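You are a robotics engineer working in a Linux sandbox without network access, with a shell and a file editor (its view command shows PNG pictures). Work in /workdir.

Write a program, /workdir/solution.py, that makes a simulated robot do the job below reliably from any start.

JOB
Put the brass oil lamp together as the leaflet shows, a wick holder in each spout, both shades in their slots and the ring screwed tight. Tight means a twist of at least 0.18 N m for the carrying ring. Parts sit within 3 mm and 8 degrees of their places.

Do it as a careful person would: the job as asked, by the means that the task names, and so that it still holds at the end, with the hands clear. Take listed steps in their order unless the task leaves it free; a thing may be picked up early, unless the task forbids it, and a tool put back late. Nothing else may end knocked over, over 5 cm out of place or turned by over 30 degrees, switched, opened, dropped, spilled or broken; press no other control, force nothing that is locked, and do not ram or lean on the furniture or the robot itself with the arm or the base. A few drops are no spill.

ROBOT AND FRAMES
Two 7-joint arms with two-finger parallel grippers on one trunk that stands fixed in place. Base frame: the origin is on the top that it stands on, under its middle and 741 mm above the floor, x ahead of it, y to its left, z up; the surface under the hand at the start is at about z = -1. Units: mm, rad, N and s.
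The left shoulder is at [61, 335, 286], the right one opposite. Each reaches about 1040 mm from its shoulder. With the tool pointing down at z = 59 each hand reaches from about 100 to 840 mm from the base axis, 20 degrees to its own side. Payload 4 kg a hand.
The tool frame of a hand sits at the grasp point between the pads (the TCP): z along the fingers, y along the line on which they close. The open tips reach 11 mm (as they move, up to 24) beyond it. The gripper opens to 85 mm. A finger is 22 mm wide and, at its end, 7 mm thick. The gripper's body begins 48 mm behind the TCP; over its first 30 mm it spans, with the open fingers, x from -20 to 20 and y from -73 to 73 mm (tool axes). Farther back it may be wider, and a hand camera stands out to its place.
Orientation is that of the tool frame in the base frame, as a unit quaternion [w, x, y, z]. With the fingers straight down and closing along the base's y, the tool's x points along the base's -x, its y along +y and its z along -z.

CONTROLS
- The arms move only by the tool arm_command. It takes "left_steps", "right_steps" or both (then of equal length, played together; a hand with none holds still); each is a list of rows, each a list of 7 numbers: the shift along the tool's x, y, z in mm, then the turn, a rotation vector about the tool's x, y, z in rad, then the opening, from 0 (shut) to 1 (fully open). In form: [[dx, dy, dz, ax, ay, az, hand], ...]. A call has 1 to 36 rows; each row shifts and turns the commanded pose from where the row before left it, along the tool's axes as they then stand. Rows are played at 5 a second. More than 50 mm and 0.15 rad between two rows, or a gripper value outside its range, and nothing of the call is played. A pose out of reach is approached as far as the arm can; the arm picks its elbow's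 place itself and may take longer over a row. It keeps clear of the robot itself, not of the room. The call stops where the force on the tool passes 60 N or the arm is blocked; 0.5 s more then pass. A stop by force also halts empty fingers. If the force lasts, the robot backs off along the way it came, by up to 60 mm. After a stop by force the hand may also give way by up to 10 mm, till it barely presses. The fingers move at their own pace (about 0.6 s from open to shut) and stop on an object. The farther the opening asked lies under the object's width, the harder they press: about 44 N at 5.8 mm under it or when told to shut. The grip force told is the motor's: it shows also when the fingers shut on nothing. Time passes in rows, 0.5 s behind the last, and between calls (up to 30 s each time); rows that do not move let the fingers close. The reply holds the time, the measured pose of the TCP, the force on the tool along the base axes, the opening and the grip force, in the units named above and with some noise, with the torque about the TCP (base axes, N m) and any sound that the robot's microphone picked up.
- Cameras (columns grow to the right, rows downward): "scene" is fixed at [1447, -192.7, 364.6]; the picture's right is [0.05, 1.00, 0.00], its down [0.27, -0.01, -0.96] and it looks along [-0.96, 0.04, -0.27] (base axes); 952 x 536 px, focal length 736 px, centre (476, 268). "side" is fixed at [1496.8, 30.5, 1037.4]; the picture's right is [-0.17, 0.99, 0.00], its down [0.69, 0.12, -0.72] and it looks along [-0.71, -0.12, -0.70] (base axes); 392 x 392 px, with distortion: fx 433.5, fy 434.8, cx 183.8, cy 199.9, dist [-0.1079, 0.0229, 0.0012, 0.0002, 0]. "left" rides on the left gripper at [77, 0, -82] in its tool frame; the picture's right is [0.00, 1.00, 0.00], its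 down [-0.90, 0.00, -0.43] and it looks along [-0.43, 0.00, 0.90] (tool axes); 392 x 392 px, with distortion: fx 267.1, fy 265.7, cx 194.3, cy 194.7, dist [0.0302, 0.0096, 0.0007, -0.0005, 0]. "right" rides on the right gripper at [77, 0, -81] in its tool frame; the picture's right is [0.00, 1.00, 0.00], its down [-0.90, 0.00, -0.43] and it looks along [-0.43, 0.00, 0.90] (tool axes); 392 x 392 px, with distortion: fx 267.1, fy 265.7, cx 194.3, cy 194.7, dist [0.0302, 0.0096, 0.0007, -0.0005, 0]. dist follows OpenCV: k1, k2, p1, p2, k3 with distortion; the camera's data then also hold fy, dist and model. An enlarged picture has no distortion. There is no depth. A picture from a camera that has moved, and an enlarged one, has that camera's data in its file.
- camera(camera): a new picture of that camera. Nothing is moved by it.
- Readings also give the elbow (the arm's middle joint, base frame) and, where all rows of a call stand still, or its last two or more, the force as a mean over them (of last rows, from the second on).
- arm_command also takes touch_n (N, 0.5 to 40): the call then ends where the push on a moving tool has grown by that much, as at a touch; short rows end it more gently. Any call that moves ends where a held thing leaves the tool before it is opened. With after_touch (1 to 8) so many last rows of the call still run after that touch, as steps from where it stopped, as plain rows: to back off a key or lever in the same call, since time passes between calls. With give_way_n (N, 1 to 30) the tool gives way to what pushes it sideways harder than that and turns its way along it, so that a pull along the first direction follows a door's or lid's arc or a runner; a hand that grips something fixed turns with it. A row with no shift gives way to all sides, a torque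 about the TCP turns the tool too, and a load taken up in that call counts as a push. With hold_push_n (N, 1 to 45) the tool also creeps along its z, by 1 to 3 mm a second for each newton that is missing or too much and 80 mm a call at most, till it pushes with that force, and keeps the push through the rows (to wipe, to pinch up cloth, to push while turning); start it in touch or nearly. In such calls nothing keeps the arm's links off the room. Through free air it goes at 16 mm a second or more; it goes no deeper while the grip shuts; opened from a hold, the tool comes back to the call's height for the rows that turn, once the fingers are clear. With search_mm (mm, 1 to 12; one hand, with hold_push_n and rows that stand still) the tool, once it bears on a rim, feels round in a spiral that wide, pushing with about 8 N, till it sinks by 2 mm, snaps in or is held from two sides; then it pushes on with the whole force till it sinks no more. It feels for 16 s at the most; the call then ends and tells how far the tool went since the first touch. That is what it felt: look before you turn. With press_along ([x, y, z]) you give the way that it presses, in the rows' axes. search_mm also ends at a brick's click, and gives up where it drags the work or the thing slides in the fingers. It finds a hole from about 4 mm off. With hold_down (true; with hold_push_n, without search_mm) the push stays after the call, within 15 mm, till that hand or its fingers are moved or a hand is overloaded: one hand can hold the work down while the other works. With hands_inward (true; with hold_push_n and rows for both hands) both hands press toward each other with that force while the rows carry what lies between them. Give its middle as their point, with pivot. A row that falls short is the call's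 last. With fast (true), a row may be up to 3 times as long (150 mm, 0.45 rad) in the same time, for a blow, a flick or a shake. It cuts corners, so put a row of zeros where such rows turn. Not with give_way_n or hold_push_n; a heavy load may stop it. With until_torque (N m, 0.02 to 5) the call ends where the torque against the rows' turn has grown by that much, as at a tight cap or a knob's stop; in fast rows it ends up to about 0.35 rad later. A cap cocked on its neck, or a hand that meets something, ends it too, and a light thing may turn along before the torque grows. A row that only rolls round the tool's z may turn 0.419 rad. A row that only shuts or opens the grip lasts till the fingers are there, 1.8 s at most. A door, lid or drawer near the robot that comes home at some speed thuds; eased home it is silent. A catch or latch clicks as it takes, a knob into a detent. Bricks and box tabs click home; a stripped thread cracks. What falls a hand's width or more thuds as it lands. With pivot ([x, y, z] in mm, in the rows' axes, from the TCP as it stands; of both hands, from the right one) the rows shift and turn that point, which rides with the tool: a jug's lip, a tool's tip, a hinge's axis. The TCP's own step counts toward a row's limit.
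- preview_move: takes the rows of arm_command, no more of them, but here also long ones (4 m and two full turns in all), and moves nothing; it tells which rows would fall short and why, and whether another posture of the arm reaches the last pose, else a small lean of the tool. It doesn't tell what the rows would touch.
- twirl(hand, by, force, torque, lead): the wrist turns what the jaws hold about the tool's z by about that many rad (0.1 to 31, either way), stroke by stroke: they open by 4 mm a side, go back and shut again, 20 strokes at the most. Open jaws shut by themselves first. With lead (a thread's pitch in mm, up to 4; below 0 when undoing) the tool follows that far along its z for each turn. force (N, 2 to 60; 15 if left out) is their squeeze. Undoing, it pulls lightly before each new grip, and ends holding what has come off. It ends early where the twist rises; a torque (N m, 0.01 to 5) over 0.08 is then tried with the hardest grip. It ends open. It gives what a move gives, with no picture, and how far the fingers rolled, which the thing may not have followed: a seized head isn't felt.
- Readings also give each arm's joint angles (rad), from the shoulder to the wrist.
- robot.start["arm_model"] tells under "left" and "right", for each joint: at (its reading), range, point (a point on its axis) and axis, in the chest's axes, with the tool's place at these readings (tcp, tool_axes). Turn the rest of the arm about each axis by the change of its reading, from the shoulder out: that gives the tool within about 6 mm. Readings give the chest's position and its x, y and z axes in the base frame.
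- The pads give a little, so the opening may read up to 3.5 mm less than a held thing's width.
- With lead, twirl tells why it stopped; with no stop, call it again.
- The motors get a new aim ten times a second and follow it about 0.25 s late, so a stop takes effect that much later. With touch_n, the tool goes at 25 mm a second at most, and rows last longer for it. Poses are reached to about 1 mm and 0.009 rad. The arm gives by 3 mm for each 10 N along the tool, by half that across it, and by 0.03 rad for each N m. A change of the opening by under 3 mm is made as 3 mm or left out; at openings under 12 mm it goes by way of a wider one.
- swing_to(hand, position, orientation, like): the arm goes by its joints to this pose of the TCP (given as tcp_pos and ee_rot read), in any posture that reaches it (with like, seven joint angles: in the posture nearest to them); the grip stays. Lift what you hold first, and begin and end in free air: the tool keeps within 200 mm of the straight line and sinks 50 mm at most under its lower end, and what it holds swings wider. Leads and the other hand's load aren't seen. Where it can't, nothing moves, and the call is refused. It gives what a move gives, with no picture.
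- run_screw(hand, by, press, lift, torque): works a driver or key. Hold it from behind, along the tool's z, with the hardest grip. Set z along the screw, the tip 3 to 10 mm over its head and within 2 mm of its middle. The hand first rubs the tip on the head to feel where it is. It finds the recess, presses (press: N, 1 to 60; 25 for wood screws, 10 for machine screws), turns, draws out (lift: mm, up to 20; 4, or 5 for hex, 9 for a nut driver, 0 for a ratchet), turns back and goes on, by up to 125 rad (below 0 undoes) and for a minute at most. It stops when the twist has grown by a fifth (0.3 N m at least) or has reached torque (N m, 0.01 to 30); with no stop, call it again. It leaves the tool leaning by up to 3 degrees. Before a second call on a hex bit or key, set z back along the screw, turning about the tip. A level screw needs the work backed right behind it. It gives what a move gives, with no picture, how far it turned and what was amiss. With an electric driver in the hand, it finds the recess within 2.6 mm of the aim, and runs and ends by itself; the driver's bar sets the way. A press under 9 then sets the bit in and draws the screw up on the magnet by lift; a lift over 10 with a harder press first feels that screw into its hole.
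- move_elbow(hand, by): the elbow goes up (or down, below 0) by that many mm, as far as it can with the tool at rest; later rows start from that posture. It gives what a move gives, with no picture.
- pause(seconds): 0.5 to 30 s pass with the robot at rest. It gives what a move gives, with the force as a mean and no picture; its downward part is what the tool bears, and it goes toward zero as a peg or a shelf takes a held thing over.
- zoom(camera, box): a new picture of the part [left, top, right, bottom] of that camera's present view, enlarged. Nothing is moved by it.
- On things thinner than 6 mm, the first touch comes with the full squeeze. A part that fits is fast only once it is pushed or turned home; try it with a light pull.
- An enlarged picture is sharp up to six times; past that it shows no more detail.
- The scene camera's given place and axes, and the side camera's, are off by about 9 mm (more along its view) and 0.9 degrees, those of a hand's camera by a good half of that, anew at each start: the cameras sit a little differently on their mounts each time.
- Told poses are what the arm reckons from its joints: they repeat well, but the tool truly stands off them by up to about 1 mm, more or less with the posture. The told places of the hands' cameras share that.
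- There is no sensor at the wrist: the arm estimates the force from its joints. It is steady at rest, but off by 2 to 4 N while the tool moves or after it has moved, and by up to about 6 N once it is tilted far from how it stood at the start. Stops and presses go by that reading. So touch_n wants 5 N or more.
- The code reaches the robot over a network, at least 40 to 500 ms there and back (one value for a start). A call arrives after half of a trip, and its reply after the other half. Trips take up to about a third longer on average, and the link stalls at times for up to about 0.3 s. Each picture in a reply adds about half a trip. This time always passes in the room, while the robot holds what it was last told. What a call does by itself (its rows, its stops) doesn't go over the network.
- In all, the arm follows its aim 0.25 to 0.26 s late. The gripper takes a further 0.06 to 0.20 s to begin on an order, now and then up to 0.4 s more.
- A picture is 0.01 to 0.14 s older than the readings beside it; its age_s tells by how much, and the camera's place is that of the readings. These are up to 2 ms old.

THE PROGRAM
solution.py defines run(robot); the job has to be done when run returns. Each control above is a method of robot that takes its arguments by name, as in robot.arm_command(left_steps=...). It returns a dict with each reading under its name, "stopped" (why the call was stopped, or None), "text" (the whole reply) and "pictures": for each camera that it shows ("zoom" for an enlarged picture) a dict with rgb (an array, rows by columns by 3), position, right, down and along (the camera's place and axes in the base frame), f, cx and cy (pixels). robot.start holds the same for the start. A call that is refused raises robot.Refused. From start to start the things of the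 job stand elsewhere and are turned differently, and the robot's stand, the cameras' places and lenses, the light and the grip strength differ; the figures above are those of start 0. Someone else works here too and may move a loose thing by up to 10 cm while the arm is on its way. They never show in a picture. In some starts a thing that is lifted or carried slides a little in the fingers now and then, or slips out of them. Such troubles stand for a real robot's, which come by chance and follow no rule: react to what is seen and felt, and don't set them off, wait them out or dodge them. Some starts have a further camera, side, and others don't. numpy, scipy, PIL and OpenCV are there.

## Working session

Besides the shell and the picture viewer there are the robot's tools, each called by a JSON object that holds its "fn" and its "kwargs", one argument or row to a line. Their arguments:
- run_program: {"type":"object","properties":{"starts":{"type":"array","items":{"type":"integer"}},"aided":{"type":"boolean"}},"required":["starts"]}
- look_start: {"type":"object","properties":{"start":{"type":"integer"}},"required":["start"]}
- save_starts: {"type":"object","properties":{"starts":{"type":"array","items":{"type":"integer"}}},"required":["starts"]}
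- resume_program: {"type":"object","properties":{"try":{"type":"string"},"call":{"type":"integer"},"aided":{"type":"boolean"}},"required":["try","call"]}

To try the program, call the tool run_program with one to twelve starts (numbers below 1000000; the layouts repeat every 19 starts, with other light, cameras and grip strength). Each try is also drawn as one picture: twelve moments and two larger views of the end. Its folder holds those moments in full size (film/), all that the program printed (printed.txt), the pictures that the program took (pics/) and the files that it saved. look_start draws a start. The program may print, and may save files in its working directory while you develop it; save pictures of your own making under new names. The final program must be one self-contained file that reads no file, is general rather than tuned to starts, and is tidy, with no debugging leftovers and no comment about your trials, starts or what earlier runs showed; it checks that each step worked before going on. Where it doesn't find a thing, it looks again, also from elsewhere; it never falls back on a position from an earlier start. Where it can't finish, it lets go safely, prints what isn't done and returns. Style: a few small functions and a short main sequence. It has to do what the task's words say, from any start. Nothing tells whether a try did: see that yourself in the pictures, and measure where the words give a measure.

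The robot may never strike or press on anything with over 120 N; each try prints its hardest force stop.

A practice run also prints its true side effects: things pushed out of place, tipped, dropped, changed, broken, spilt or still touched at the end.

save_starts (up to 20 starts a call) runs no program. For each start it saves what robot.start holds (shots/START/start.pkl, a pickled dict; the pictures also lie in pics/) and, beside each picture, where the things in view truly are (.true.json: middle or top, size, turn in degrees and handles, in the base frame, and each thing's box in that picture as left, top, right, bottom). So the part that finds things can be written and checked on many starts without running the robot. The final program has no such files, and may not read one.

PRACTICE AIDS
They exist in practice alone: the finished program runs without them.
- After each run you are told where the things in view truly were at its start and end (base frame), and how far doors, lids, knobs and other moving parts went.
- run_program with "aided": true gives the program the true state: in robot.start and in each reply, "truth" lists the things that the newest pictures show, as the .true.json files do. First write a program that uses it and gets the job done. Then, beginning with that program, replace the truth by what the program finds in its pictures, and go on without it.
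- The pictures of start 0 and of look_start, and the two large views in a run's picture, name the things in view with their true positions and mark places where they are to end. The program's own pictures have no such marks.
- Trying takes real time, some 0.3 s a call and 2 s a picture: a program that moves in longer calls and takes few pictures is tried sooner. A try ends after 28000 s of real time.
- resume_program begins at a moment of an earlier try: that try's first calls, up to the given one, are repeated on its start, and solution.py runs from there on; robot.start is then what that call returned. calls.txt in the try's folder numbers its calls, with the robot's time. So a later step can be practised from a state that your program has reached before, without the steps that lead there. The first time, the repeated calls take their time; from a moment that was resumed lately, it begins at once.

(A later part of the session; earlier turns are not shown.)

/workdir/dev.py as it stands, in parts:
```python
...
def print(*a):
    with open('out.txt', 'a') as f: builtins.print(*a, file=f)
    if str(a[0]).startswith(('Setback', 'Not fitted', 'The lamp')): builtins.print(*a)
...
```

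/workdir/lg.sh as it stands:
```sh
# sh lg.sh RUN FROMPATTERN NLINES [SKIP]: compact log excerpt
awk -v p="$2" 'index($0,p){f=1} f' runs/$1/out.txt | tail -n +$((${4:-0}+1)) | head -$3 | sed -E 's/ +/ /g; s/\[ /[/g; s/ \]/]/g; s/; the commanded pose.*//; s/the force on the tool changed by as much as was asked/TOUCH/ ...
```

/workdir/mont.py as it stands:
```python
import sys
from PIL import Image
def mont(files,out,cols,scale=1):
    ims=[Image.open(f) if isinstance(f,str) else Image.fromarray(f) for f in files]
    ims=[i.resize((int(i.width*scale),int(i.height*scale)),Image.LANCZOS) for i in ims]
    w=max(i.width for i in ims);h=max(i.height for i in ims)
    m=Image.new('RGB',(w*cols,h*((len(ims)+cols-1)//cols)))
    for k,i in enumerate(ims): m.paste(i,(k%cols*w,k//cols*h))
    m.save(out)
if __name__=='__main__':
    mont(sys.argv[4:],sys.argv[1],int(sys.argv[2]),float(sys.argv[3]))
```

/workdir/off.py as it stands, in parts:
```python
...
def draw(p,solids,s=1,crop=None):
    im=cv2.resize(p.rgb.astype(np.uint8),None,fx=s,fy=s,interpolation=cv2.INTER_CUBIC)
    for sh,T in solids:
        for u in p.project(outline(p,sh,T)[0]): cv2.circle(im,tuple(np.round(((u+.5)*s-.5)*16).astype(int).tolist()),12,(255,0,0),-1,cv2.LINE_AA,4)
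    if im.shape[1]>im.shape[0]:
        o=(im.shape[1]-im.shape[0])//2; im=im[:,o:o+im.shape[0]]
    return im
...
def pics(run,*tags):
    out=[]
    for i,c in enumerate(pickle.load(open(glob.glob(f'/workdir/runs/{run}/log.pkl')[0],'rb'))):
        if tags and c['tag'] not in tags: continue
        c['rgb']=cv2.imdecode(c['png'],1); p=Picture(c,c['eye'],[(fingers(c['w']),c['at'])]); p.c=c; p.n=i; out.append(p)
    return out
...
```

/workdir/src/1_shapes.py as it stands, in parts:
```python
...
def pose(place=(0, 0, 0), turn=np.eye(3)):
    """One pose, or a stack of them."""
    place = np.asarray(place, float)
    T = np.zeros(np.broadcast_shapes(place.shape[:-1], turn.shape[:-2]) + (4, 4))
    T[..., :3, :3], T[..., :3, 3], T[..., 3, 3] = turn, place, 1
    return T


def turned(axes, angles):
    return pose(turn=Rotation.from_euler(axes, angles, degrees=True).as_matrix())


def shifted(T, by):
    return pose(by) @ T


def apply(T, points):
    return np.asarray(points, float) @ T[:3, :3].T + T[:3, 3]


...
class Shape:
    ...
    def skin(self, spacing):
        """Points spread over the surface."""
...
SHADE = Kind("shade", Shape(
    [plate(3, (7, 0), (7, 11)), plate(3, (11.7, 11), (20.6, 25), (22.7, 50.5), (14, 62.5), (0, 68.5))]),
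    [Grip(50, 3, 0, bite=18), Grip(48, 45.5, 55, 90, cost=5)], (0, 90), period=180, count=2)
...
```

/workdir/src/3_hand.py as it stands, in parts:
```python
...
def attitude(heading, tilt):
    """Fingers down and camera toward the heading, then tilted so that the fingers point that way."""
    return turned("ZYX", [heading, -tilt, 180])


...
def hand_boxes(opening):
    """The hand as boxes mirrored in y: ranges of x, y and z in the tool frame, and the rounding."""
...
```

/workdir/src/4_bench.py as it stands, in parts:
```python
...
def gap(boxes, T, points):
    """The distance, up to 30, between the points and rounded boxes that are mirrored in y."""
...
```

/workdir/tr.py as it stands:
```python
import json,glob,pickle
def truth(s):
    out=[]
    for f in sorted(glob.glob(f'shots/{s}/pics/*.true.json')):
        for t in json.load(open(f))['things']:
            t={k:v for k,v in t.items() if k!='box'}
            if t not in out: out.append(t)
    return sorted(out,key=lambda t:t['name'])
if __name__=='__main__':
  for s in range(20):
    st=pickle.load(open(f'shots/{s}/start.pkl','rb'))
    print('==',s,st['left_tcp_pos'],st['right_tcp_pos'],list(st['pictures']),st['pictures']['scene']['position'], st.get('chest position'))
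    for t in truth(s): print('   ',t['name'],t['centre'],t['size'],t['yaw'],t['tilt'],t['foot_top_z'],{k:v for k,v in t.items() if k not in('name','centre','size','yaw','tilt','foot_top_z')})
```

```bash
cd /workdir && W=110 sh lg.sh 012_start6 '#234 ' 8; cat > /tmp/v.py <<'EOF'
import sys; sys.path.insert(0,'/workdir')
from off import *
pts=apply(pose((263,64,0))@turned('z',144),SHADE.shape.skin(2))
for p,h,t,w in (((220.9,-24.8,36.6),-164.8,65.3,15),((221,-24,22),-165,62,28),((246,-17,50),-165,62,28),((271.8,-10.2,64.8),-165,62,28),((271.8,-10.2,90),-165,62,28)):
    T=shifted(attitude(h,t),p); print([round(gap(b[None],T,pts)) for b in hand_boxes(w)])
P=pics('012_start6'); mont([cv2.resize(draw(P[n],[]),(330,330)) for n in (59,60,61)],'/tmp/a.png',3)
EOF
python /tmp/v.py; ls runs/012_start6/film | head -20
```

```text
#234 t349.8 let_go l [271.8 -10.2 64.8] [-164.7 -62.09 -179] w 27.7 F [1.6, 0.3, 0.6] Mz -0.1 q [-0.1 1.7 -1.5
== wick holder [200. -30. -6.06] [-165. 0. 0.] cpu 40 call 234
 plans 465
#238 t355.0 set_out l [208.2 -21. 107.] [-134.9 -10.33 -179] w 27.7 F [0.8, -2.0, 0.2] Mz -0.1 q [0.2 0.8 -1.2
 plan left take [-135. 10.] leave [-137.9 10.] w 14.8 [-5.14 -0. 38.3]
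#241 t356.8 take l [206.6 -24.7 76.6] [-135.3 -9.77 179.95] w 27.7 F [0.6, -1.2, 0.7] Mz -0.16 q [0.3 0.9 -1.1
#243 t359.7 take l [203.4 -28.2 33.1] [-134.8 -9.78 179] w 27.7 F [0.5, 0.9, 0.4] Mz -0.04 q [0.4 0.9 -1. 2.1 
#244 t360.8 stay l [203.8 -28.1 33.2] [-134.7 -9.78 179] w 14.8 F [0.6, 0.8, 0.3] Mz -0.04 q [0.4 0.9 -1. 2.1 
[30, 30, 30, 20, 12, 30, 30, 28, 30, 30]
[30, 30, 30, 10, 11, 30, 30, 24, 30, 30]
[30, 30, 23, 15, 14, 30, 30, 30, 30, 30]
[30, 30, 23, 21, 30, 30, 30, 30, 30, 30]
[30, 30, 30, 30, 30, 30, 30, 30, 30, 30]
00_0s.png
01_50s.png
02_94s.png
03_144s.png
04_208s.png
05_291s.png
06_401s.png
07_554s.png
08_762s.png
09_894s.png
10_1050s.png
11_1190s.png
```

```bash
cd /workdir && wc -l src/*.py dev.py mock.py
```

```text
  255 src/1_shapes.py
  286 src/2_vision.py
  192 src/3_hand.py
  262 src/4_bench.py
  388 src/5_job.py
   78 dev.py
   85 mock.py
 1546 total
```

```bash
cd /workdir && cat src/1_shapes.py src/3_hand.py
```

```text
"""Assembles the brass oil lamp in the leaflet's order.

Lengths are in mm, angles in degrees, poses are 4 x 4 matrices in the base frame.
"""
import contextlib
import itertools
import operator
from dataclasses import dataclass
from functools import cached_property
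from types import SimpleNamespace

import cv2
import numpy as np
from scipy import ndimage
from scipy.spatial import ConvexHull, cKDTree
from scipy.spatial.transform import Rotation

UP = np.array([0.0, 0.0, 1.0])
RANDOM = np.random.default_rng(0)
inv = np.linalg.inv
norm = np.linalg.norm
first = operator.itemgetter(0)


class Setback(Exception):
    """A step did not work and has to be tried anew."""


# ---------------------------------------------------------------- poses

def pose(place=(0, 0, 0), turn=np.eye(3)):
    """One pose, or a stack of them."""
    place = np.asarray(place, float)
    T = np.zeros(np.broadcast_shapes(place.shape[:-1], turn.shape[:-2]) + (4, 4))
    T[..., :3, :3], T[..., :3, 3], T[..., 3, 3] = turn, place, 1
    return T


def turned(axes, angles):
    return pose(turn=Rotation.from_euler(axes, angles, degrees=True).as_matrix())


def shifted(T, by):
    return pose(by) @ T


def apply(T, points):
    return np.asarray(points, float) @ T[:3, :3].T + T[:3, 3]


def wrapped(angle):
    return (angle + 180) % 360 - 180


def angle_between(A, B):
    return np.degrees(Rotation.from_matrix(A[:3, :3].T @ B[:3, :3]).magnitude())


def lean_of(T):
    return np.degrees(np.arccos(np.clip(T[2, 2], -1, 1)))


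# ---------------------------------------------------------------- shapes

def circle(radius, z, corners=40):
    a = np.arange(corners) * 2 * np.pi / corners
    return np.stack([radius * np.cos(a), radius * np.sin(a), np.full(corners, z)], 1)


def lathe(*profile):
    """Points of a turned piece, from (radius, height) pairs."""
    return np.vstack([circle(radius, z) for radius, z in profile])


def oblong(length, width, z):
    return np.array([[-1, -1, 0], [1, -1, 0], [1, 1, 0], [-1, 1, 0]]) * [length / 2, width / 2, 0] + z * UP


def box(xs, ys, zs):
    return np.array(list(itertools.product(xs, ys, zs)), float)


def plate(thickness, *half_outline):
    return np.vstack([box((-x, x), (-thickness / 2, thickness / 2), [z]) for x, z in half_outline])


def hoop(radius, wire, height, links=18):
    """A ring of round wire in the xz plane, as links whose thinner ends lie inside their neighbours."""
    link = np.vstack([apply(turned("y", 360 * along / links), circle(size * wire, 0, 16) + [radius, 0, 0])
                      for along, size in ((-0.9, 0.5), (-0.5, 1), (0.5, 1), (0.9, 0.5))])
    return [apply(turned("y", 360 * i / links), link) + height * UP for i in range(links)]


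class Shape:
    """A solid made of convex pieces; rims are sharp edges, anticlockwise as seen from outside."""

    def __init__(self, pieces, rims=()):
        self.pieces, self.rims = list(pieces), list(rims)
        self.faces = [np.unique(ConvexHull(p).equations.round(6), axis=0) for p in self.pieces]
        self.corners = np.vstack(self.pieces)
        self.bounds = np.r_[np.c_[self.corners.min(0), self.corners.max(0)].ravel(), 0][None]
        self._skins = {}
        self.middle = self.skin(5)[:, 2].mean() * UP
        self.radius = norm(self.corners - self.middle, axis=1).max()

    def skin(self, spacing):
        """Points spread over the surface."""
        if spacing not in self._skins:
            facets = np.vstack([p[ConvexHull(p).simplices] for p in self.pieces])
            areas = norm(np.cross(facets[:, 1] - facets[:, 0], facets[:, 2] - facets[:, 0]), axis=1)
            facets = np.repeat(facets, np.ceil(3 * areas / spacing ** 2).astype(int), 0)
            points = np.einsum("nk,nkd->nd", RANDOM.dirichlet([1, 1, 1], len(facets)), facets)
            points = np.vstack([self.corners, points])
            self._skins[spacing] = points[np.unique(points // spacing, axis=0, return_index=True)[1]]
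        return self._skins[spacing]

    def hides(self, T, points, eye):
        """Which of the points the shape, standing at T, hides from the eye."""
        points, eye = apply(inv(T), points), apply(inv(T), eye)
        rays = (eye - points) / norm(eye - points, axis=1, keepdims=True)
        hidden = np.zeros(len(points), bool)
        for piece, faces in zip(self.pieces, self.faces):
            centre = piece.mean(0)
            near = norm(np.cross(centre - points, rays), axis=1) < norm(piece - centre, axis=1).max() + 1
            slope = rays[near] @ faces[:, :3].T + 1e-12
            reach = -(points[near] @ faces[:, :3].T + faces[:, 3] + 0.03) / slope
            enter, leave = np.where(slope < 0, reach, 0).max(1), np.where(slope > 0, reach, np.inf).min(1)
            hidden[near] |= leave > enter
        return hidden


# ---------------------------------------------------------------- the lamp

@dataclass(eq=False)
class Grip:
    """A way to hold an upright part: where, how wide, at which tilt best and how deep in the fingers."""
    height: float
    width: float
    tilt: float
    heading: float = 0
    bite: int = 15
    cost: float = 0


@dataclass(eq=False)
class Kind:
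    """A sort of part; it may rest at any of its leans, and looks the same again after `period` degrees."""
    name: str
    shape: Shape
    grips: list
    leans: tuple = (0,)
    period: int = 15
    count: int = 1

    def twins(self, T):
        return T @ turned("z", np.arange(0, 360, self.period)[:, None])

    def resting(self, lean, table):
        """The poses in which the part can rest above the origin at this lean."""
        yaws = np.arange(0, 360 if lean % 180 else self.period, 5 if self.shape.radius > 50 else 15)
        return turned("z", yaws[:, None]) @ Part(self, turned("x", lean)).set_on(table).pose


@dataclass(eq=False)
class Part:
    kind: Kind
    pose: np.ndarray

    @property
    def middle(self):
        return apply(self.pose, self.kind.shape.middle)

    @property
    def solid(self):
        return self.kind.shape, self.pose

    def set_on(self, table):
        """The part at the height at which it rests; an upright shade stands in its rack."""
        ground = table + SHADE_RACK_FLOOR * (self.kind is SHADE and lean_of(self.pose) < 20)
        return Part(self.kind, shifted(self.pose, (ground - apply(self.pose, self.kind.shape.corners)[:, 2].min()) * UP))


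@dataclass(eq=False)
class Seat:
    """Where a part belongs on the part that carries it.

    It slides down by `depth` to get there, and there is nothing to catch on in the last `leeway` of that.
    """
    kind: Kind
    carrier: Kind
    place: np.ndarray
    depth: float
    leeway: float = 6


ROD_TOP, ROD_SHOULDER, BORE, SPOUT_TOP, SHADE_RACK_FLOOR = 210, 192, 6.05, 30, 5
SPOUTS = box((-43.8, 43.8), (-43.8, 43.8), [0])
SLOTS = box((-72, 72), [0], [0])

PIN = lathe((3, ROD_SHOULDER), (3, 208.2), (2, ROD_TOP))
BAR_TOP = oblong(9.6, 5.6, ROD_SHOULDER)
BAR_SIDES = [np.array([b, a, a - 50 * UP, b - 50 * UP]) for a, b in zip(BAR_TOP, np.roll(BAR_TOP, -1, 0))]
ROD_END = Shape([np.vstack(BAR_SIDES), PIN], BAR_SIDES + [circle(2, ROD_TOP)])
FOOT = Kind("foot", Shape(
    [lathe((66.5, 0), (66.5, 4), (55, 9), (40, 15), (22, 20), (20, 22)), np.vstack([BAR_TOP, oblong(9.6, 5.6, 22)]), PIN],
    [circle(20, 22)]), [], period=180)
VASE = Kind("vase", Shape(
    [lathe((17, 0), (17, 4), (12, 8)), lathe((10.5, 35), (14, 39), (14, 42)),
     lathe((12, 8), (15.5, 11), (18.3, 15), (19.7, 19), (19.7, 23), (18.2, 27), (15, 31), (10.5, 36))],
    [circle(14, 42), circle(BORE, 42), circle(17, 0)[::-1], circle(BORE, 0)[::-1]]),
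    [Grip(21, 39.4, 57)], (0, 82, 180))
BALL = Kind("ball", Shape(
    [lathe((10.7, 0), (14.1, 3), (15.6, 6.5), (16, 10), (15.6, 13.5), (14.1, 17), (10.7, 20))],
    [circle(BORE, 20)]), [Grip(10, 32, 55)])
FONT = Kind("font", Shape(
    [lathe((18, 0), (26, 7), (27.8, 14), (27.8, 21), (27, 28), (24, 36))]
    + [lathe((4, 4), (9.4, 11), (9.4, SPOUT_TOP)) + spout for spout in SPOUTS]
    + [apply(turned("yz", [96, a]), lathe((5, 24), (5, 56))) + 15.5 * UP for a in range(45, 360, 90)],
    [circle(24, 36), oblong(10.6, 6.6, 36)] + [circle(r, SPOUT_TOP) + spout for spout in SPOUTS for r in (6.4, 9.4)]),
    [Grip(18, 55.5, 35, heading, 11) for heading in (0, 90)], period=180)
FONT_HOLE = Shape([box((-5.3, 5.3), (-3.3, 3.3), (35.98, 36))])
WICK = Kind("wick holder", Shape(
    [lathe((2.6, 0), (3.8, 2), (3.8, 12)), lathe((7.3, 12), (7.3, 23), (5, 26)), lathe((3.1, 26), (3.1, 34), (2, 37))],
    [circle(5, 26)]), [Grip(20, 14.8, 10, bite=6)], (0, 90), count=4)
COVER = Kind("font cover", Shape(
    [lathe((24.4, 0), (24.4, 8), (18.8, 11.5), (11, 14))],
    [circle(BORE, 14), circle(24.4, 8)]), [Grip(7, 48.8, 25)])
BEAM = Kind("shade arm", Shape(
    [box((-90, 90), (-8, 8), (0, 12))],
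    [oblong(180, 16, 12), oblong(10.6, 6.6, 12)] + [oblong(15.5, 4.3, 12) + slot for slot in SLOTS]),
    [Grip(15, 16, 25)], period=180)
SPOOL = Kind("spool", Shape(
    [lathe((14, 0), (13.5, 4), (9, 7)), lathe((9, 7), (10, 20), (9, 33)), lathe((9, 33), (13.5, 36), (14, 40))],
    [circle(14, 40), circle(BORE, 40), circle(14, 0)[::-1], circle(BORE, 0)[::-1]]), [Grip(38, 28, 20)], (0, 90))
COLLAR = Kind("collar", Shape(
    [lathe((13.7, 0), (15.7, 2), (15.7, 10), (13.7, 12))],
    [circle(BORE, 12)]), [Grip(9, 31.5, 15)])
RING = Kind("carrying ring", Shape(
    [lathe((10.8, 0), (10.8, 12.8), (7, 17.5))] + hoop(16.1, 3.3, 33.3),
    [circle(10.8, 0)[::-1]]), [Grip(49, 6.6, 0, bite=20), Grip(33, 39, -45, 90, cost=5)], (0, 101), period=180)
SHADE = Kind("shade", Shape(
    [plate(3, (7, 0), (7, 11)), plate(3, (11.7, 11), (20.6, 25), (22.7, 50.5), (14, 62.5), (0, 68.5))]),
    [Grip(50, 3, 0, bite=18), Grip(48, 45.5, 55, 90, cost=5)], (0, 90), period=180, count=2)


def on_rod(kind, height):
    return Seat(kind, FOOT, height * UP, ROD_TOP - height, np.clip(ROD_SHOULDER - height - 3, 3, 12))


KINDS = [VASE, BALL, FONT, WICK, COVER, BEAM, SPOOL, COLLAR, RING, SHADE]
STEPS = [on_rod(VASE, 22), on_rod(BALL, 64), on_rod(FONT, 84),
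         *[Seat(WICK, FONT, spout + 18 * UP, 12) for spout in SPOUTS],
         on_rod(COVER, 120), on_rod(BEAM, 134), on_rod(SPOOL, 146), on_rod(COLLAR, 186),
         Seat(RING, FOOT, 198 * UP, 12, 8),
         *[Seat(SHADE, BEAM, slot + UP, 11) for slot in SLOTS]]


# ---------------------------------------------------------------- hands

FULL_OPENING, SAFE_HEIGHT = 85, 380
SHOULDER, UPPER_ARM, FOREARM, WRIST = np.array([60.0, 330.0, 286.0]), 421, 314, 310


def attitude(heading, tilt):
    """Fingers down and camera toward the heading, then tilted so that the fingers point that way."""
    return turned("ZYX", [heading, -tilt, 180])


def angles_of(T):
    """The heading and the tilt of a tool."""
    return np.degrees([np.arctan2(T[0, 1], -T[1, 1]), np.arctan2(T[2, 0], -T[2, 2])])


def tip_depth(opening):
    return np.sqrt(57.15 ** 2 - (opening / 2 - 5.1) ** 2) - 32.5


def hand_boxes(opening):
    """The hand as boxes mirrored in y: ranges of x, y and z in the tool frame, and the rounding."""
    y, tip = opening / 2, tip_depth(opening)
    return np.array([[-11, 11, y, y + 6.5, tip - 38, tip, 2],  # pad
                     [-7.5, 7.5, y + 6, y + 13, tip - 45, tip - 6, 2],  # finger
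                     [-19.5, 19.5, y + 3, y + 20, tip - 75, tip - 38, 5],  # inner knuckle
                     [-13, 13, y + 10, y + 32, -90, tip - 50, 6],  # outer knuckle
                     [-20, 20, -45, 45, -100, -48, 5],  # palm
                     [-56, -32, -17, 17, -116, -77, 2],  # plug
                     [66, 99, -22, 22, -111, -77, 10],  # camera
                     [-38, 38, -45, 45, -240, -96, 15],  # body
                     [0, 75, -46, 46, -165, -110, 10],  # camera mount
                     [-65, 65, -65, 65, -370, -200, 55]])  # wrist


def mirrored(boxes):
    return Shape([box(b[:2], side * b[2:4], b[4:6]) for b in boxes for side in (-1, 1)])


def fingers(opening):
    return mirrored(hand_boxes(opening)[:5])


PAD_STRIPES = mirrored(np.array([[10.98, 11, 42.55, 44.1, -26, 8.3], [10.98, 11, 44.1, 49.15, -26, 8.3]]))
TRUNK = Shape([lathe((54, -5), (51, 55)), box((-100, 53), (-27, 27), (55, 118)),
               np.vstack([circle(20, 100) - [20, 0, 0], circle(20, 700) - [120, 0, 0]])]
              + [piece + SHOULDER * [1, side, 0] for side in (-1, 1)
                 for piece in (lathe((48, 0), (50, 340)), box((-51, 51), (-51, 51), (-5, 8)))])


def rows_through(start, way, opening, stride, swing):
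    rows = []
    for here, there in zip([start, *way], way):
        change = inv(here) @ there
        turn = Rotation.from_matrix(change[:3, :3]).as_rotvec()
        count = int(max(norm(change[:3, 3]) / stride, norm(turn) / swing)) + 1
        for i in range(count):
            shift = Rotation.from_rotvec(-turn * i / count).apply(change[:3, 3] / count)
            rows.append(np.r_[shift, turn / count, opening / FULL_OPENING].tolist())
    return rows


class Hand:
    """One arm with its gripper and camera. `load` is the hold on the part that it carries, if any."""

    def __init__(self, robot, side):
        self.robot, self.side, self.reply = robot, side, robot.start
        self.opening, self.load = FULL_OPENING, None
        self.outward = 1 if side == "left" else -1
        self.shoulder = SHOULDER * [1, self.outward, 1]
        self.rest = shifted(attitude(30 * self.outward, 0), (380, 560 * self.outward, SAFE_HEIGHT))
        self.lens = robot.start["pictures"][side]
        axes = Rotation.from_matrix(np.array([self.lens[k] for k in ("right", "down", "along")]).T)
        self.mount = inv(self.at) @ pose(self.lens["position"], axes.as_matrix())

    def reading(self, name):
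        return np.array(self.reply[f"{self.side}_{name}"])

    @property
    def at(self):
        return pose(self.reading("tcp_pos"), Rotation.from_quat(np.roll(self.reading("ee_rot"), -1)).as_matrix())

    def is_parked(self):
        return norm((self.at - self.rest)[:3, 3]) < 10

    def wrist_at(self, T):
        return T[:3, 3] - WRIST * T[:3, 2]

    def bearing_at(self, T):
        x, y, _ = self.wrist_at(T) - self.shoulder
        return np.degrees(np.arctan2(y, x))

    def twist_at(self, T):
        return wrapped(angles_of(T)[0] - self.bearing_at(T))

    def elbow_at(self, T):
        """The highest place that the elbow can have with the tool at T."""
        ahead = self.wrist_at(T) - self.shoulder
        along = (UPPER_ARM ** 2 - FOREARM ** 2 + ahead @ ahead) / (2 * norm(ahead))
        ahead /= norm(ahead)
        across = UP - ahead * ahead[2]
        return self.shoulder + along * ahead + np.sqrt(max(UPPER_ARM ** 2 - along ** 2, 0)) * across / norm(across)

    def strain(self, T):
        """How near the arm is to its limits with the tool at T; infinite beyond them."""
        ahead = self.wrist_at(T) - self.shoulder
        bend = np.degrees(np.arccos(np.clip((self.wrist_at(T) - self.elbow_at(T)) @ T[:3, 2] / FOREARM, -1, 1)))
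        slack = np.array([UPPER_ARM + FOREARM - 6 - norm(ahead), norm(ahead) - 255, norm(ahead[:2]) - 40,
                          3 * (120 - bend), 3 * (150 - abs(self.bearing_at(T)))])
        return (50 / (slack + 5)).sum() + (self.twist_at(T) / 150) ** 4 if slack.min() > 0 else np.inf

    def play(self, rows, **manner):
        """Plays the rows and tells whether all of them ran."""
        for begin in range(0, len(rows), 36):
            self.reply = self.robot.arm_command(**{f"{self.side}_steps": rows[begin:begin + 36]}, **manner)
            if self.reply["stopped"] or "out of reach" in self.reply["text"]:
                return False
        return True

    def stay(self, count=1, **manner):
        self.play([[0, 0, 0, 0, 0, 0, self.opening / FULL_OPENING]] * count, **manner)

    def roll(self, angle, **manner):
        count = int(abs(angle) / 22) + 1
        return self.play([[0, 0, 0, 0, 0, float(np.radians(angle / count)), self.opening / FULL_OPENING]] * count, **manner)

    def set_opening(self, opening):
        self.opening = float(opening)
        self.stay()

    def go(self, *way, stride=40, swing=0.14, **manner):
        return self.play(rows_through(self.at, way, self.opening, stride, swing), **manner)

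    def can_go(self, *way):
        rows = rows_through(self.at, way, self.opening, 1000, 1.6)
        try:
            return "every row is in reach" in self.robot.preview_move(**{f"{self.side}_steps": rows})["text"]
        except self.robot.Refused:
            return False

    def move(self, *way, **manner):
        if not (self.can_go(*way) and self.go(*way, **manner)):
            raise Setback(f"the {self.side} hand did not get through")

    def settle(self, T):
        """Goes to a pose as exactly as the arm can."""
        self.move(T, stride=15)
        for _ in range(3):
            miss = T[:3, 3] - self.at[:3, 3]
            if abs(miss[:2]).max() > 0.55:
                self.go(shifted(self.at, 0.8 * miss))

    def swing(self, T):
        """Goes by the joints into a posture with the elbow up."""
        try:
            self.reply = self.robot.swing_to(
                hand=self.side, position=T[:3, 3].tolist(),
                orientation=np.roll(Rotation.from_matrix(T[:3, :3]).as_quat(), 1).tolist(),
                like=[float(np.radians(-self.outward * self.bearing_at(T))), 0, 0, 1.5, 0, 1, 0])
        except self.robot.Refused as refusal:
            raise Setback(f"the {self.side} arm cannot swing there") from refusal

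    def raise_elbow(self):
        sag = self.elbow_at(self.at)[2] - self.reading("elbow")[2]
        if sag > 50:
            with contextlib.suppress(self.robot.Refused):
                self.reply = self.robot.move_elbow(hand=self.side, by=float(min(sag, 200)))

    def picture(self, point=None, radius=0):
        """An undistorted picture of the surroundings of a point, or of all that the camera sees."""
        whole = Picture(self.lens, self.at @ self.mount)
        middle, half = whole.size / 2, whole.size[0] / 2
        if point is not None:
            half = np.clip(radius * whole.scale_at(point), half / 6, half)
            middle = np.clip(whole.project(point), half, whole.size - half)
        frame = np.clip(np.r_[middle - half, middle + half], 0, whole.size[0]).tolist()
        data = self.robot.zoom(camera=self.side, box=frame)["pictures"]["zoom"]
        return Picture(data, whole.eye, [(fingers(self.reading("grip_width")), self.at), (TRUNK, pose())])

    def calibrate(self):
        """Finds how the camera really sits, from the stripes on the open pads."""
        pictures = [self.picture(apply(self.at, (11, y, -11)), 33) for y in (-46, 46)]
        for picture in pictures:
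            picture.eye, picture.screens = self.mount, []
        best = Fit(PAD_STRIPES, pose(), pictures, (4, 4, 4, 0.3, 0.3, 0.3))
        for scatter in (5, 2) * 12:
            guess = pose(best.pose[:3, 3] + scatter * RANDOM.normal(size=3))
            best = best_of([best, Fit(PAD_STRIPES, guess, pictures, (2, 2, 2, 0.3, 0.3, 0.3))])
        self.mount = inv(best.pose) @ self.mount
        return best.quality > 0.85
```

```bash
cd /workdir && cat src/2_vision.py
```

```text
# ---------------------------------------------------------------- pictures

class Picture:
    """An undistorted picture from a camera at `eye`; screens are (shape, pose) pairs that may hide things."""

    def __init__(self, data, eye, screens=()):
        self.rgb = np.asarray(data["rgb"], np.float32)
        self.eye, self.screens = eye, list(screens)
        self.f, self.centre = data["f"], np.array([data["cx"], data["cy"]]) - 0.5
        self.size = np.array(self.rgb.shape[1::-1])
        self.tones = cv2.GaussianBlur(np.sqrt(self.rgb + 4), (0, 0), 0.9)

    def project(self, points):
        local = apply(inv(self.eye), points)
        return self.centre + self.f * local[..., :2] / np.maximum(local[..., 2:], 5)

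    def holds(self, pixels, border=0):
        return ((pixels >= border) & (pixels <= self.size - 1 - border)).all(-1)

    def scale_at(self, point):
        """Pixels to the mm."""
        return self.f / max(apply(inv(self.eye), point)[2], 5)

    def point_at(self, pixel, height):
        ray = self.eye[:3, :3] @ [*(pixel - self.centre) / self.f, 1]
        return self.eye[:3, 3] + ray * (height - self.eye[2, 3]) / min(ray[2], -0.01)

    def mask(self, solids):
        """The pixels that these (shape, pose) pairs cover."""
        mask = np.zeros(self.rgb.shape[:2], np.uint8)
        for shape, T in solids:
            fill(mask, [self.project(apply(T, piece)) for piece in shape.pieces])
        return mask > 0

    @cached_property
    def colours(self):
        """Masks of the blue table, brass, wood, and all that is pale."""
        red, green, blue = cv2.GaussianBlur(self.rgb, (0, 0), 0.8).transpose(2, 0, 1)
        table = (blue - red > 0.3 * blue + 6) & (blue > green + 4)
        brass = (green - blue > 0.38 * green + 4) & (red > blue) | (green > 215) & (2 * green - red - blue > 45)
        pale = ~table & ~brass & (green > 90)
        wood = pale & (red - blue > 0.1 * red) & (green - blue > 0.04 * green)
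        return SimpleNamespace(table=table, brass=brass, pale=pale, wood=wood)

    def edge_field(self, blur):
        """Strength and doubled direction of the edges, so that all clear edges count alike."""
        gy, gx = np.gradient(self.tones, axis=(0, 1))
        xx, xy, yy = (gx * gx).sum(2), (gx * gy).sum(2), (gy * gy).sum(2)
        around = cv2.GaussianBlur(xx + yy, (0, 0), 3)
        return cv2.GaussianBlur(np.dstack([xx - yy, 2 * xy]) / (around + 0.03)[..., None], (0, 0), blur)


def fill(canvas, clouds):
    for cloud in clouds:
        cv2.fillConvexPoly(canvas, cv2.convexHull(np.round(cloud * 16).astype(np.int32)), 1, shift=4)


def sample(image, pixels):
    pixels = pixels.astype(np.float32)
    return cv2.remap(image, pixels[..., 0], pixels[..., 1], cv2.INTER_LINEAR, borderMode=cv2.BORDER_REPLICATE)


def trace(picture, loop, spacing):
    """Points along a closed line in space, with the line's normals in the picture."""
    loop = np.vstack([loop, loop[:1]])
    steps = np.diff(picture.project(loop), axis=0)
    lengths = norm(steps, axis=1) + 1e-9
    ends = np.cumsum(lengths)
    at = np.arange(spacing / 2, ends[-1], spacing)
    i = np.searchsorted(ends, at)
    points = loop[i + 1] - (loop[i + 1] - loop[i]) * ((ends[i] - at) / lengths[i])[:, None]
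    return points, steps[i, ::-1] * [1, -1] / lengths[i, None]


def outline(picture, shape, T, spacing=5):
    """The points of the shape's edges that the picture can show, with their normals."""
    eye, loops = picture.eye[:3, 3], []
    for piece in shape.pieces:
        piece = apply(T, piece)
        loops.append(piece[cv2.convexHull(picture.project(piece).astype(np.float32), returnPoints=False)[:, 0]])
    for rim in shape.rims:
        rim = apply(T, rim)
        if np.cross(rim[1] - rim[0], rim[2] - rim[1]) @ (eye - rim[0]) > 0:
            loops.append(rim)
    points, normals = map(np.vstack, zip(*[trace(picture, loop, spacing) for loop in loops]))
    seen = picture.holds(picture.project(points), 4)
    for solid, at in [(shape, T)] + picture.screens:
        seen[seen] = ~solid.hides(at, points[seen], eye)
    return points[seen], normals[seen]


def edge_offsets(picture, pixels, normals, reach):
    """How far along each normal the best edge lies, and how clear it is (0 to 1)."""
    along = np.arange(-reach - 1, reach + 1.1, 0.5)
    tones = sample(picture.tones, pixels[:, None] + along[:, None] * normals[:, None])
    slope, along = norm(tones[:, 2:] - tones[:, :-2], axis=2), along[2:-2]
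    before, here, after = slope[:, :-2], slope[:, 1:-1], slope[:, 2:]
    peaks = here * ((here >= before) & (here > after))
    best = np.arange(len(pixels)), np.argmax(peaks * np.exp(-(along / reach) ** 2), 1)
    bend = np.minimum(before[best] - 2 * here[best] + after[best], -1e-6)
    offsets = along[best[1]] + np.clip(0.25 * (before[best] - after[best]) / bend, -0.5, 0.5)
    return offsets, np.clip((peaks[best] - 0.08) / 0.2, 0, 1)


class Fit:
    """Lays a shape's edges onto those in the pictures, starting from a guess.

    `spread` tells how far the guess may be off along and about `axes`.
    The result is `pose`, and `quality`: the share of the edges that were found there.
    """

    def __init__(self, shape, guess, pictures, spread, axes=np.eye(3)):
        self.shape, self.guess, self.pictures = shape, guess, pictures
        self.frame, self.spread = pose(apply(guess, shape.middle), axes), np.array(spread, float)
        self.change, self.quality = np.zeros(6), 0.0
        for width in (1.0, 0.3, 0.1):
            self.search(width)
        for reach in (4, 3, 2.5, 2.5, 2.5):
            self.snap(reach)
        self.pose = self.motion(self.change) @ guess

    def motion(self, change):
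        change = change * self.spread
        return self.frame @ pose(change[:3], Rotation.from_rotvec(change[3:], degrees=True).as_matrix()) @ inv(self.frame)

    def edges(self):
        """For each picture: the edge pixels, their normals, how they move with the pose, and weights that favour rare directions."""
        now = self.motion(self.change)
        nudges = [self.motion(self.change + step) @ inv(now) for step in np.eye(6) * 0.01]
        for picture in self.pictures:
            points, normals = outline(picture, self.shape, now @ self.guess)
            if len(points) >= 10:
                pixels = picture.project(points)
                flow = np.stack([picture.project(apply(nudge, points)) - pixels for nudge in nudges], 2) / 0.01
                rarity = 1 / (0.05 + ((normals @ (normals.T @ normals)) * normals).sum(1) / len(normals))
                yield picture, pixels, normals, flow, rarity / rarity.mean()

    def search(self, width):
        trials = RANDOM.normal(size=(1200, 6)) * width * np.linspace(0, 1, 1200)[:, None] ** 0.3
        scores = np.zeros(len(trials))
        for picture, pixels, normals, flow, rarity in self.edges():
            some = slice(None, None, 1 + len(pixels) // 250)
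            (nx, ny), flow = normals[some].T, flow[some]
            field = picture.edge_field(np.clip(0.12 * width * np.sqrt((flow ** 2).sum((1, 2)).mean()), 0.8, 7))
            moved = pixels[some] + (trials @ flow.reshape(-1, 6).T).reshape(len(trials), -1, 2)
            scores += (sample(field, moved) * np.stack([nx * nx - ny * ny, 2 * nx * ny], 1)).sum(2) @ rarity[some]
        self.change += trials[np.argmax(scores * (1 - 0.006 * ((self.change + trials) ** 2).sum(1)))]

    def snap(self, reach):
        system, pull, found = np.eye(6), -self.change, [[0.0]]
        for picture, pixels, normals, flow, rarity in self.edges():
            offsets, clear = edge_offsets(picture, pixels, normals, reach)
            rows = np.einsum("nk,nkd->nd", normals, flow)
            weights = 0.3 * rarity * clear / (1 + (3 * offsets / reach) ** 2)
            system, pull = system + rows.T * weights @ rows, pull + rows.T @ (weights * offsets)
            found.append(rarity * clear * (abs(offsets) < 1.6))
        self.change += np.linalg.solve(system, pull)
        self.quality = np.concatenate(found).mean()


def best_of(fits):
    return max(fits, key=lambda fit: fit.quality)


def grown(mask, by):
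    return cv2.distanceTransform((~mask).astype(np.uint8), cv2.DIST_L2, 5) <= by


def opened(mask, by):
    return grown(~grown(~mask, by), by)


def patches(mask, least):
    """The connected patches of a mask that have at least so many pixels, the largest first."""
    labels, _ = ndimage.label(mask)
    sizes = np.bincount(labels.ravel())
    return [labels == label for label in np.argsort(-sizes) if label and sizes[label] >= least]


def large(mask, least):
    return np.any([np.zeros_like(mask), *patches(mask, least)], axis=0)


def stencil(mask, scale):
    """Weights that sum votes of 1 on the mask and of -1 around it to 1."""
    band = grown(mask, max(3 * scale, 1.5)) & ~mask
    return (mask / max(mask.sum(), 1) - band / max(band.sum(), 1)).astype(np.float32) / 2


class Scene:
    """A picture of the table. `votes` is 1 where a part may be, -1 where none is and 0 where it cannot tell."""

    def __init__(self, picture, table):
        self.picture, self.table = picture, table
        self.scale = picture.scale_at(picture.point_at(picture.size / 2, table))
        self.hidden = grown(np.pad(picture.mask(picture.screens)[1:-1, 1:-1], 1, constant_values=True), 2)
        bulk = large(opened(picture.colours.pale, 1), 500 * self.scale ** 2)
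        ground = large(picture.colours.table | grown(bulk, 1), 130 * self.scale ** 2)
        self.votes = np.where(self.hidden, 0, np.where(opened(~ground, 1), 1, -1)).astype(np.float32)

    def covered_by(self, parts):
        return grown(self.picture.mask([part.solid for part in parts]), 1.5 + 3 * self.scale)

    def lacks(self, part):
        """Whether the bare table shows at the part's place."""
        mask = opened(self.picture.mask([part.solid]), 2)
        bare = self.picture.colours.table & ~self.hidden
        return (self.covered_by([part]) & ~bare).sum() < 0.3 * mask.sum()

    def suspects(self):
        """The patches that have a part's size and lie on the table or on wood."""
        colours = self.picture.colours
        for patch in patches(self.votes > 0, 70 * self.scale ** 2):
            area, around = patch.sum() / self.scale ** 2, grown(patch, 2 + 3 * self.scale) & (self.votes < 0)
            stout = area < 3000 and opened(patch, 5 * self.scale).any()
            if area < 60000 and (stout or colours.brass[patch].sum() > 25 * self.scale ** 2):
                if (colours.table | colours.wood)[around].sum() > 0.5 * around.sum():
                    yield patch

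    def is_cut(self, part):
        return (self.covered_by([part]) & self.hidden).any()

    def place_of(self, patch, height):
        return self.picture.point_at(np.argwhere(patch).mean(0)[::-1], height)

    def slide(self, kind, T, votes, shrink, pixels):
        """Slides the outline of a resting part over the pixels of a patch; gives the best score and the part there."""
        picture, middle = self.picture, apply(T, kind.shape.middle)
        there = shifted(T, picture.point_at(pixels.mean(0) / shrink, middle[2]) - middle)
        clouds = [np.clip(picture.project(apply(there, piece)) * shrink - pixels.mean(0), -90, 90)
                  for piece in kind.shape.pieces]
        half = abs(np.vstack(clouds)).max(0).astype(int) + 5
        mask = np.zeros(2 * half[::-1] + 1, np.uint8)
        fill(mask, [cloud + half for cloud in clouds])
        (left, top), (right, bottom) = pixels.min(0) - half + 100, pixels.max(0) + half + 101
        scores = cv2.matchTemplate(votes[top:bottom, left:right], stencil(mask > 0, 0.8), cv2.TM_CCORR)
        _, score, _, best = cv2.minMaxLoc(scores)
        place = picture.point_at((pixels.min(0) + best + 0.5) / shrink - 0.5, middle[2])
        return score, Part(kind, shifted(T, place - middle))

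    def judge(self, part):
        """Fits a part to the picture and tells how well it matches, from 0 to 1."""
        kind, upright = part.kind, lean_of(part.pose) < 1
        sway = 1.5 if kind is SHADE or not upright else 0.01
        spin = 0.01 if kind.period < 90 and upright else 5
        fit = Fit(kind.shape, part.pose, [self.picture], (2.5, 2.5, 0.3, sway, sway, spin))
        part.pose = fit.pose
        if kind is FONT:
            part.pose = max(fit.pose, fit.pose @ turned("z", 90),
                            key=lambda T: Fit(FONT_HOLE, T, [self.picture], [0.2] * 6).quality)
        mask = self.picture.mask([part.solid])
        if (self.picture.colours.brass[mask].sum() > 0.15 * mask.sum()) == (kind is COLLAR):
            return 0
        weights = stencil(mask, self.scale)
        agreement = (weights * self.votes).sum() / max(abs(weights * self.votes).sum(), 0.75)
        return 0.6 * agreement + 0.4 * fit.quality - 0.02 * (not upright)

    def identify(self, patch, kinds):
        """The part that best explains a patch or a good share of it, if any does."""
        shrink = 0.8 / self.scale
        votes = np.pad(cv2.resize(self.votes, None, fx=shrink, fy=shrink, interpolation=cv2.INTER_AREA), (100, 102))
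        pixels = (np.argwhere(patch)[::1 + patch.sum() // 300, ::-1] * shrink).astype(int)
        span = norm(np.ptp(pixels, axis=0)) / 0.8
        tried = [max((self.slide(kind, T, votes, shrink, pixels) for T in kind.resting(lean, self.table)), key=first)
                 for kind in kinds if span > 0.7 * kind.shape.radius for lean in kind.leans]
        judged = [(self.judge(part), part) for score, part in tried if score > max(0.4, max(tried, key=first)[0] - 0.25)]
        found = [(match + 0.3 * self.picture.mask([part.solid])[patch].mean(), part) for match, part in judged
                 if match > 0.66 and (part.kind.shape.radius > 50 or not self.is_cut(part))]
        return max(found, key=first, default=(0, None))[1]

    def strangers(self, known):
        """The patches that the known parts do not account for."""
        covered = self.covered_by(known)
        return [patch for patch in self.suspects() if opened(patch & ~covered, 1).sum() > 70 * self.scale ** 2]

    def parts_in(self, patch, kinds):
        """The parts that make up a patch, taken off one at a time."""
        part = self.identify(patch, kinds)
        if part:
            yield part
            covered = self.covered_by([part]) & patch
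            self.votes[covered] = 0
            for rest in patches(opened(patch & ~covered, 1), 70 * self.scale ** 2) if covered.any() else []:
                yield from self.parts_in(rest, kinds)
```

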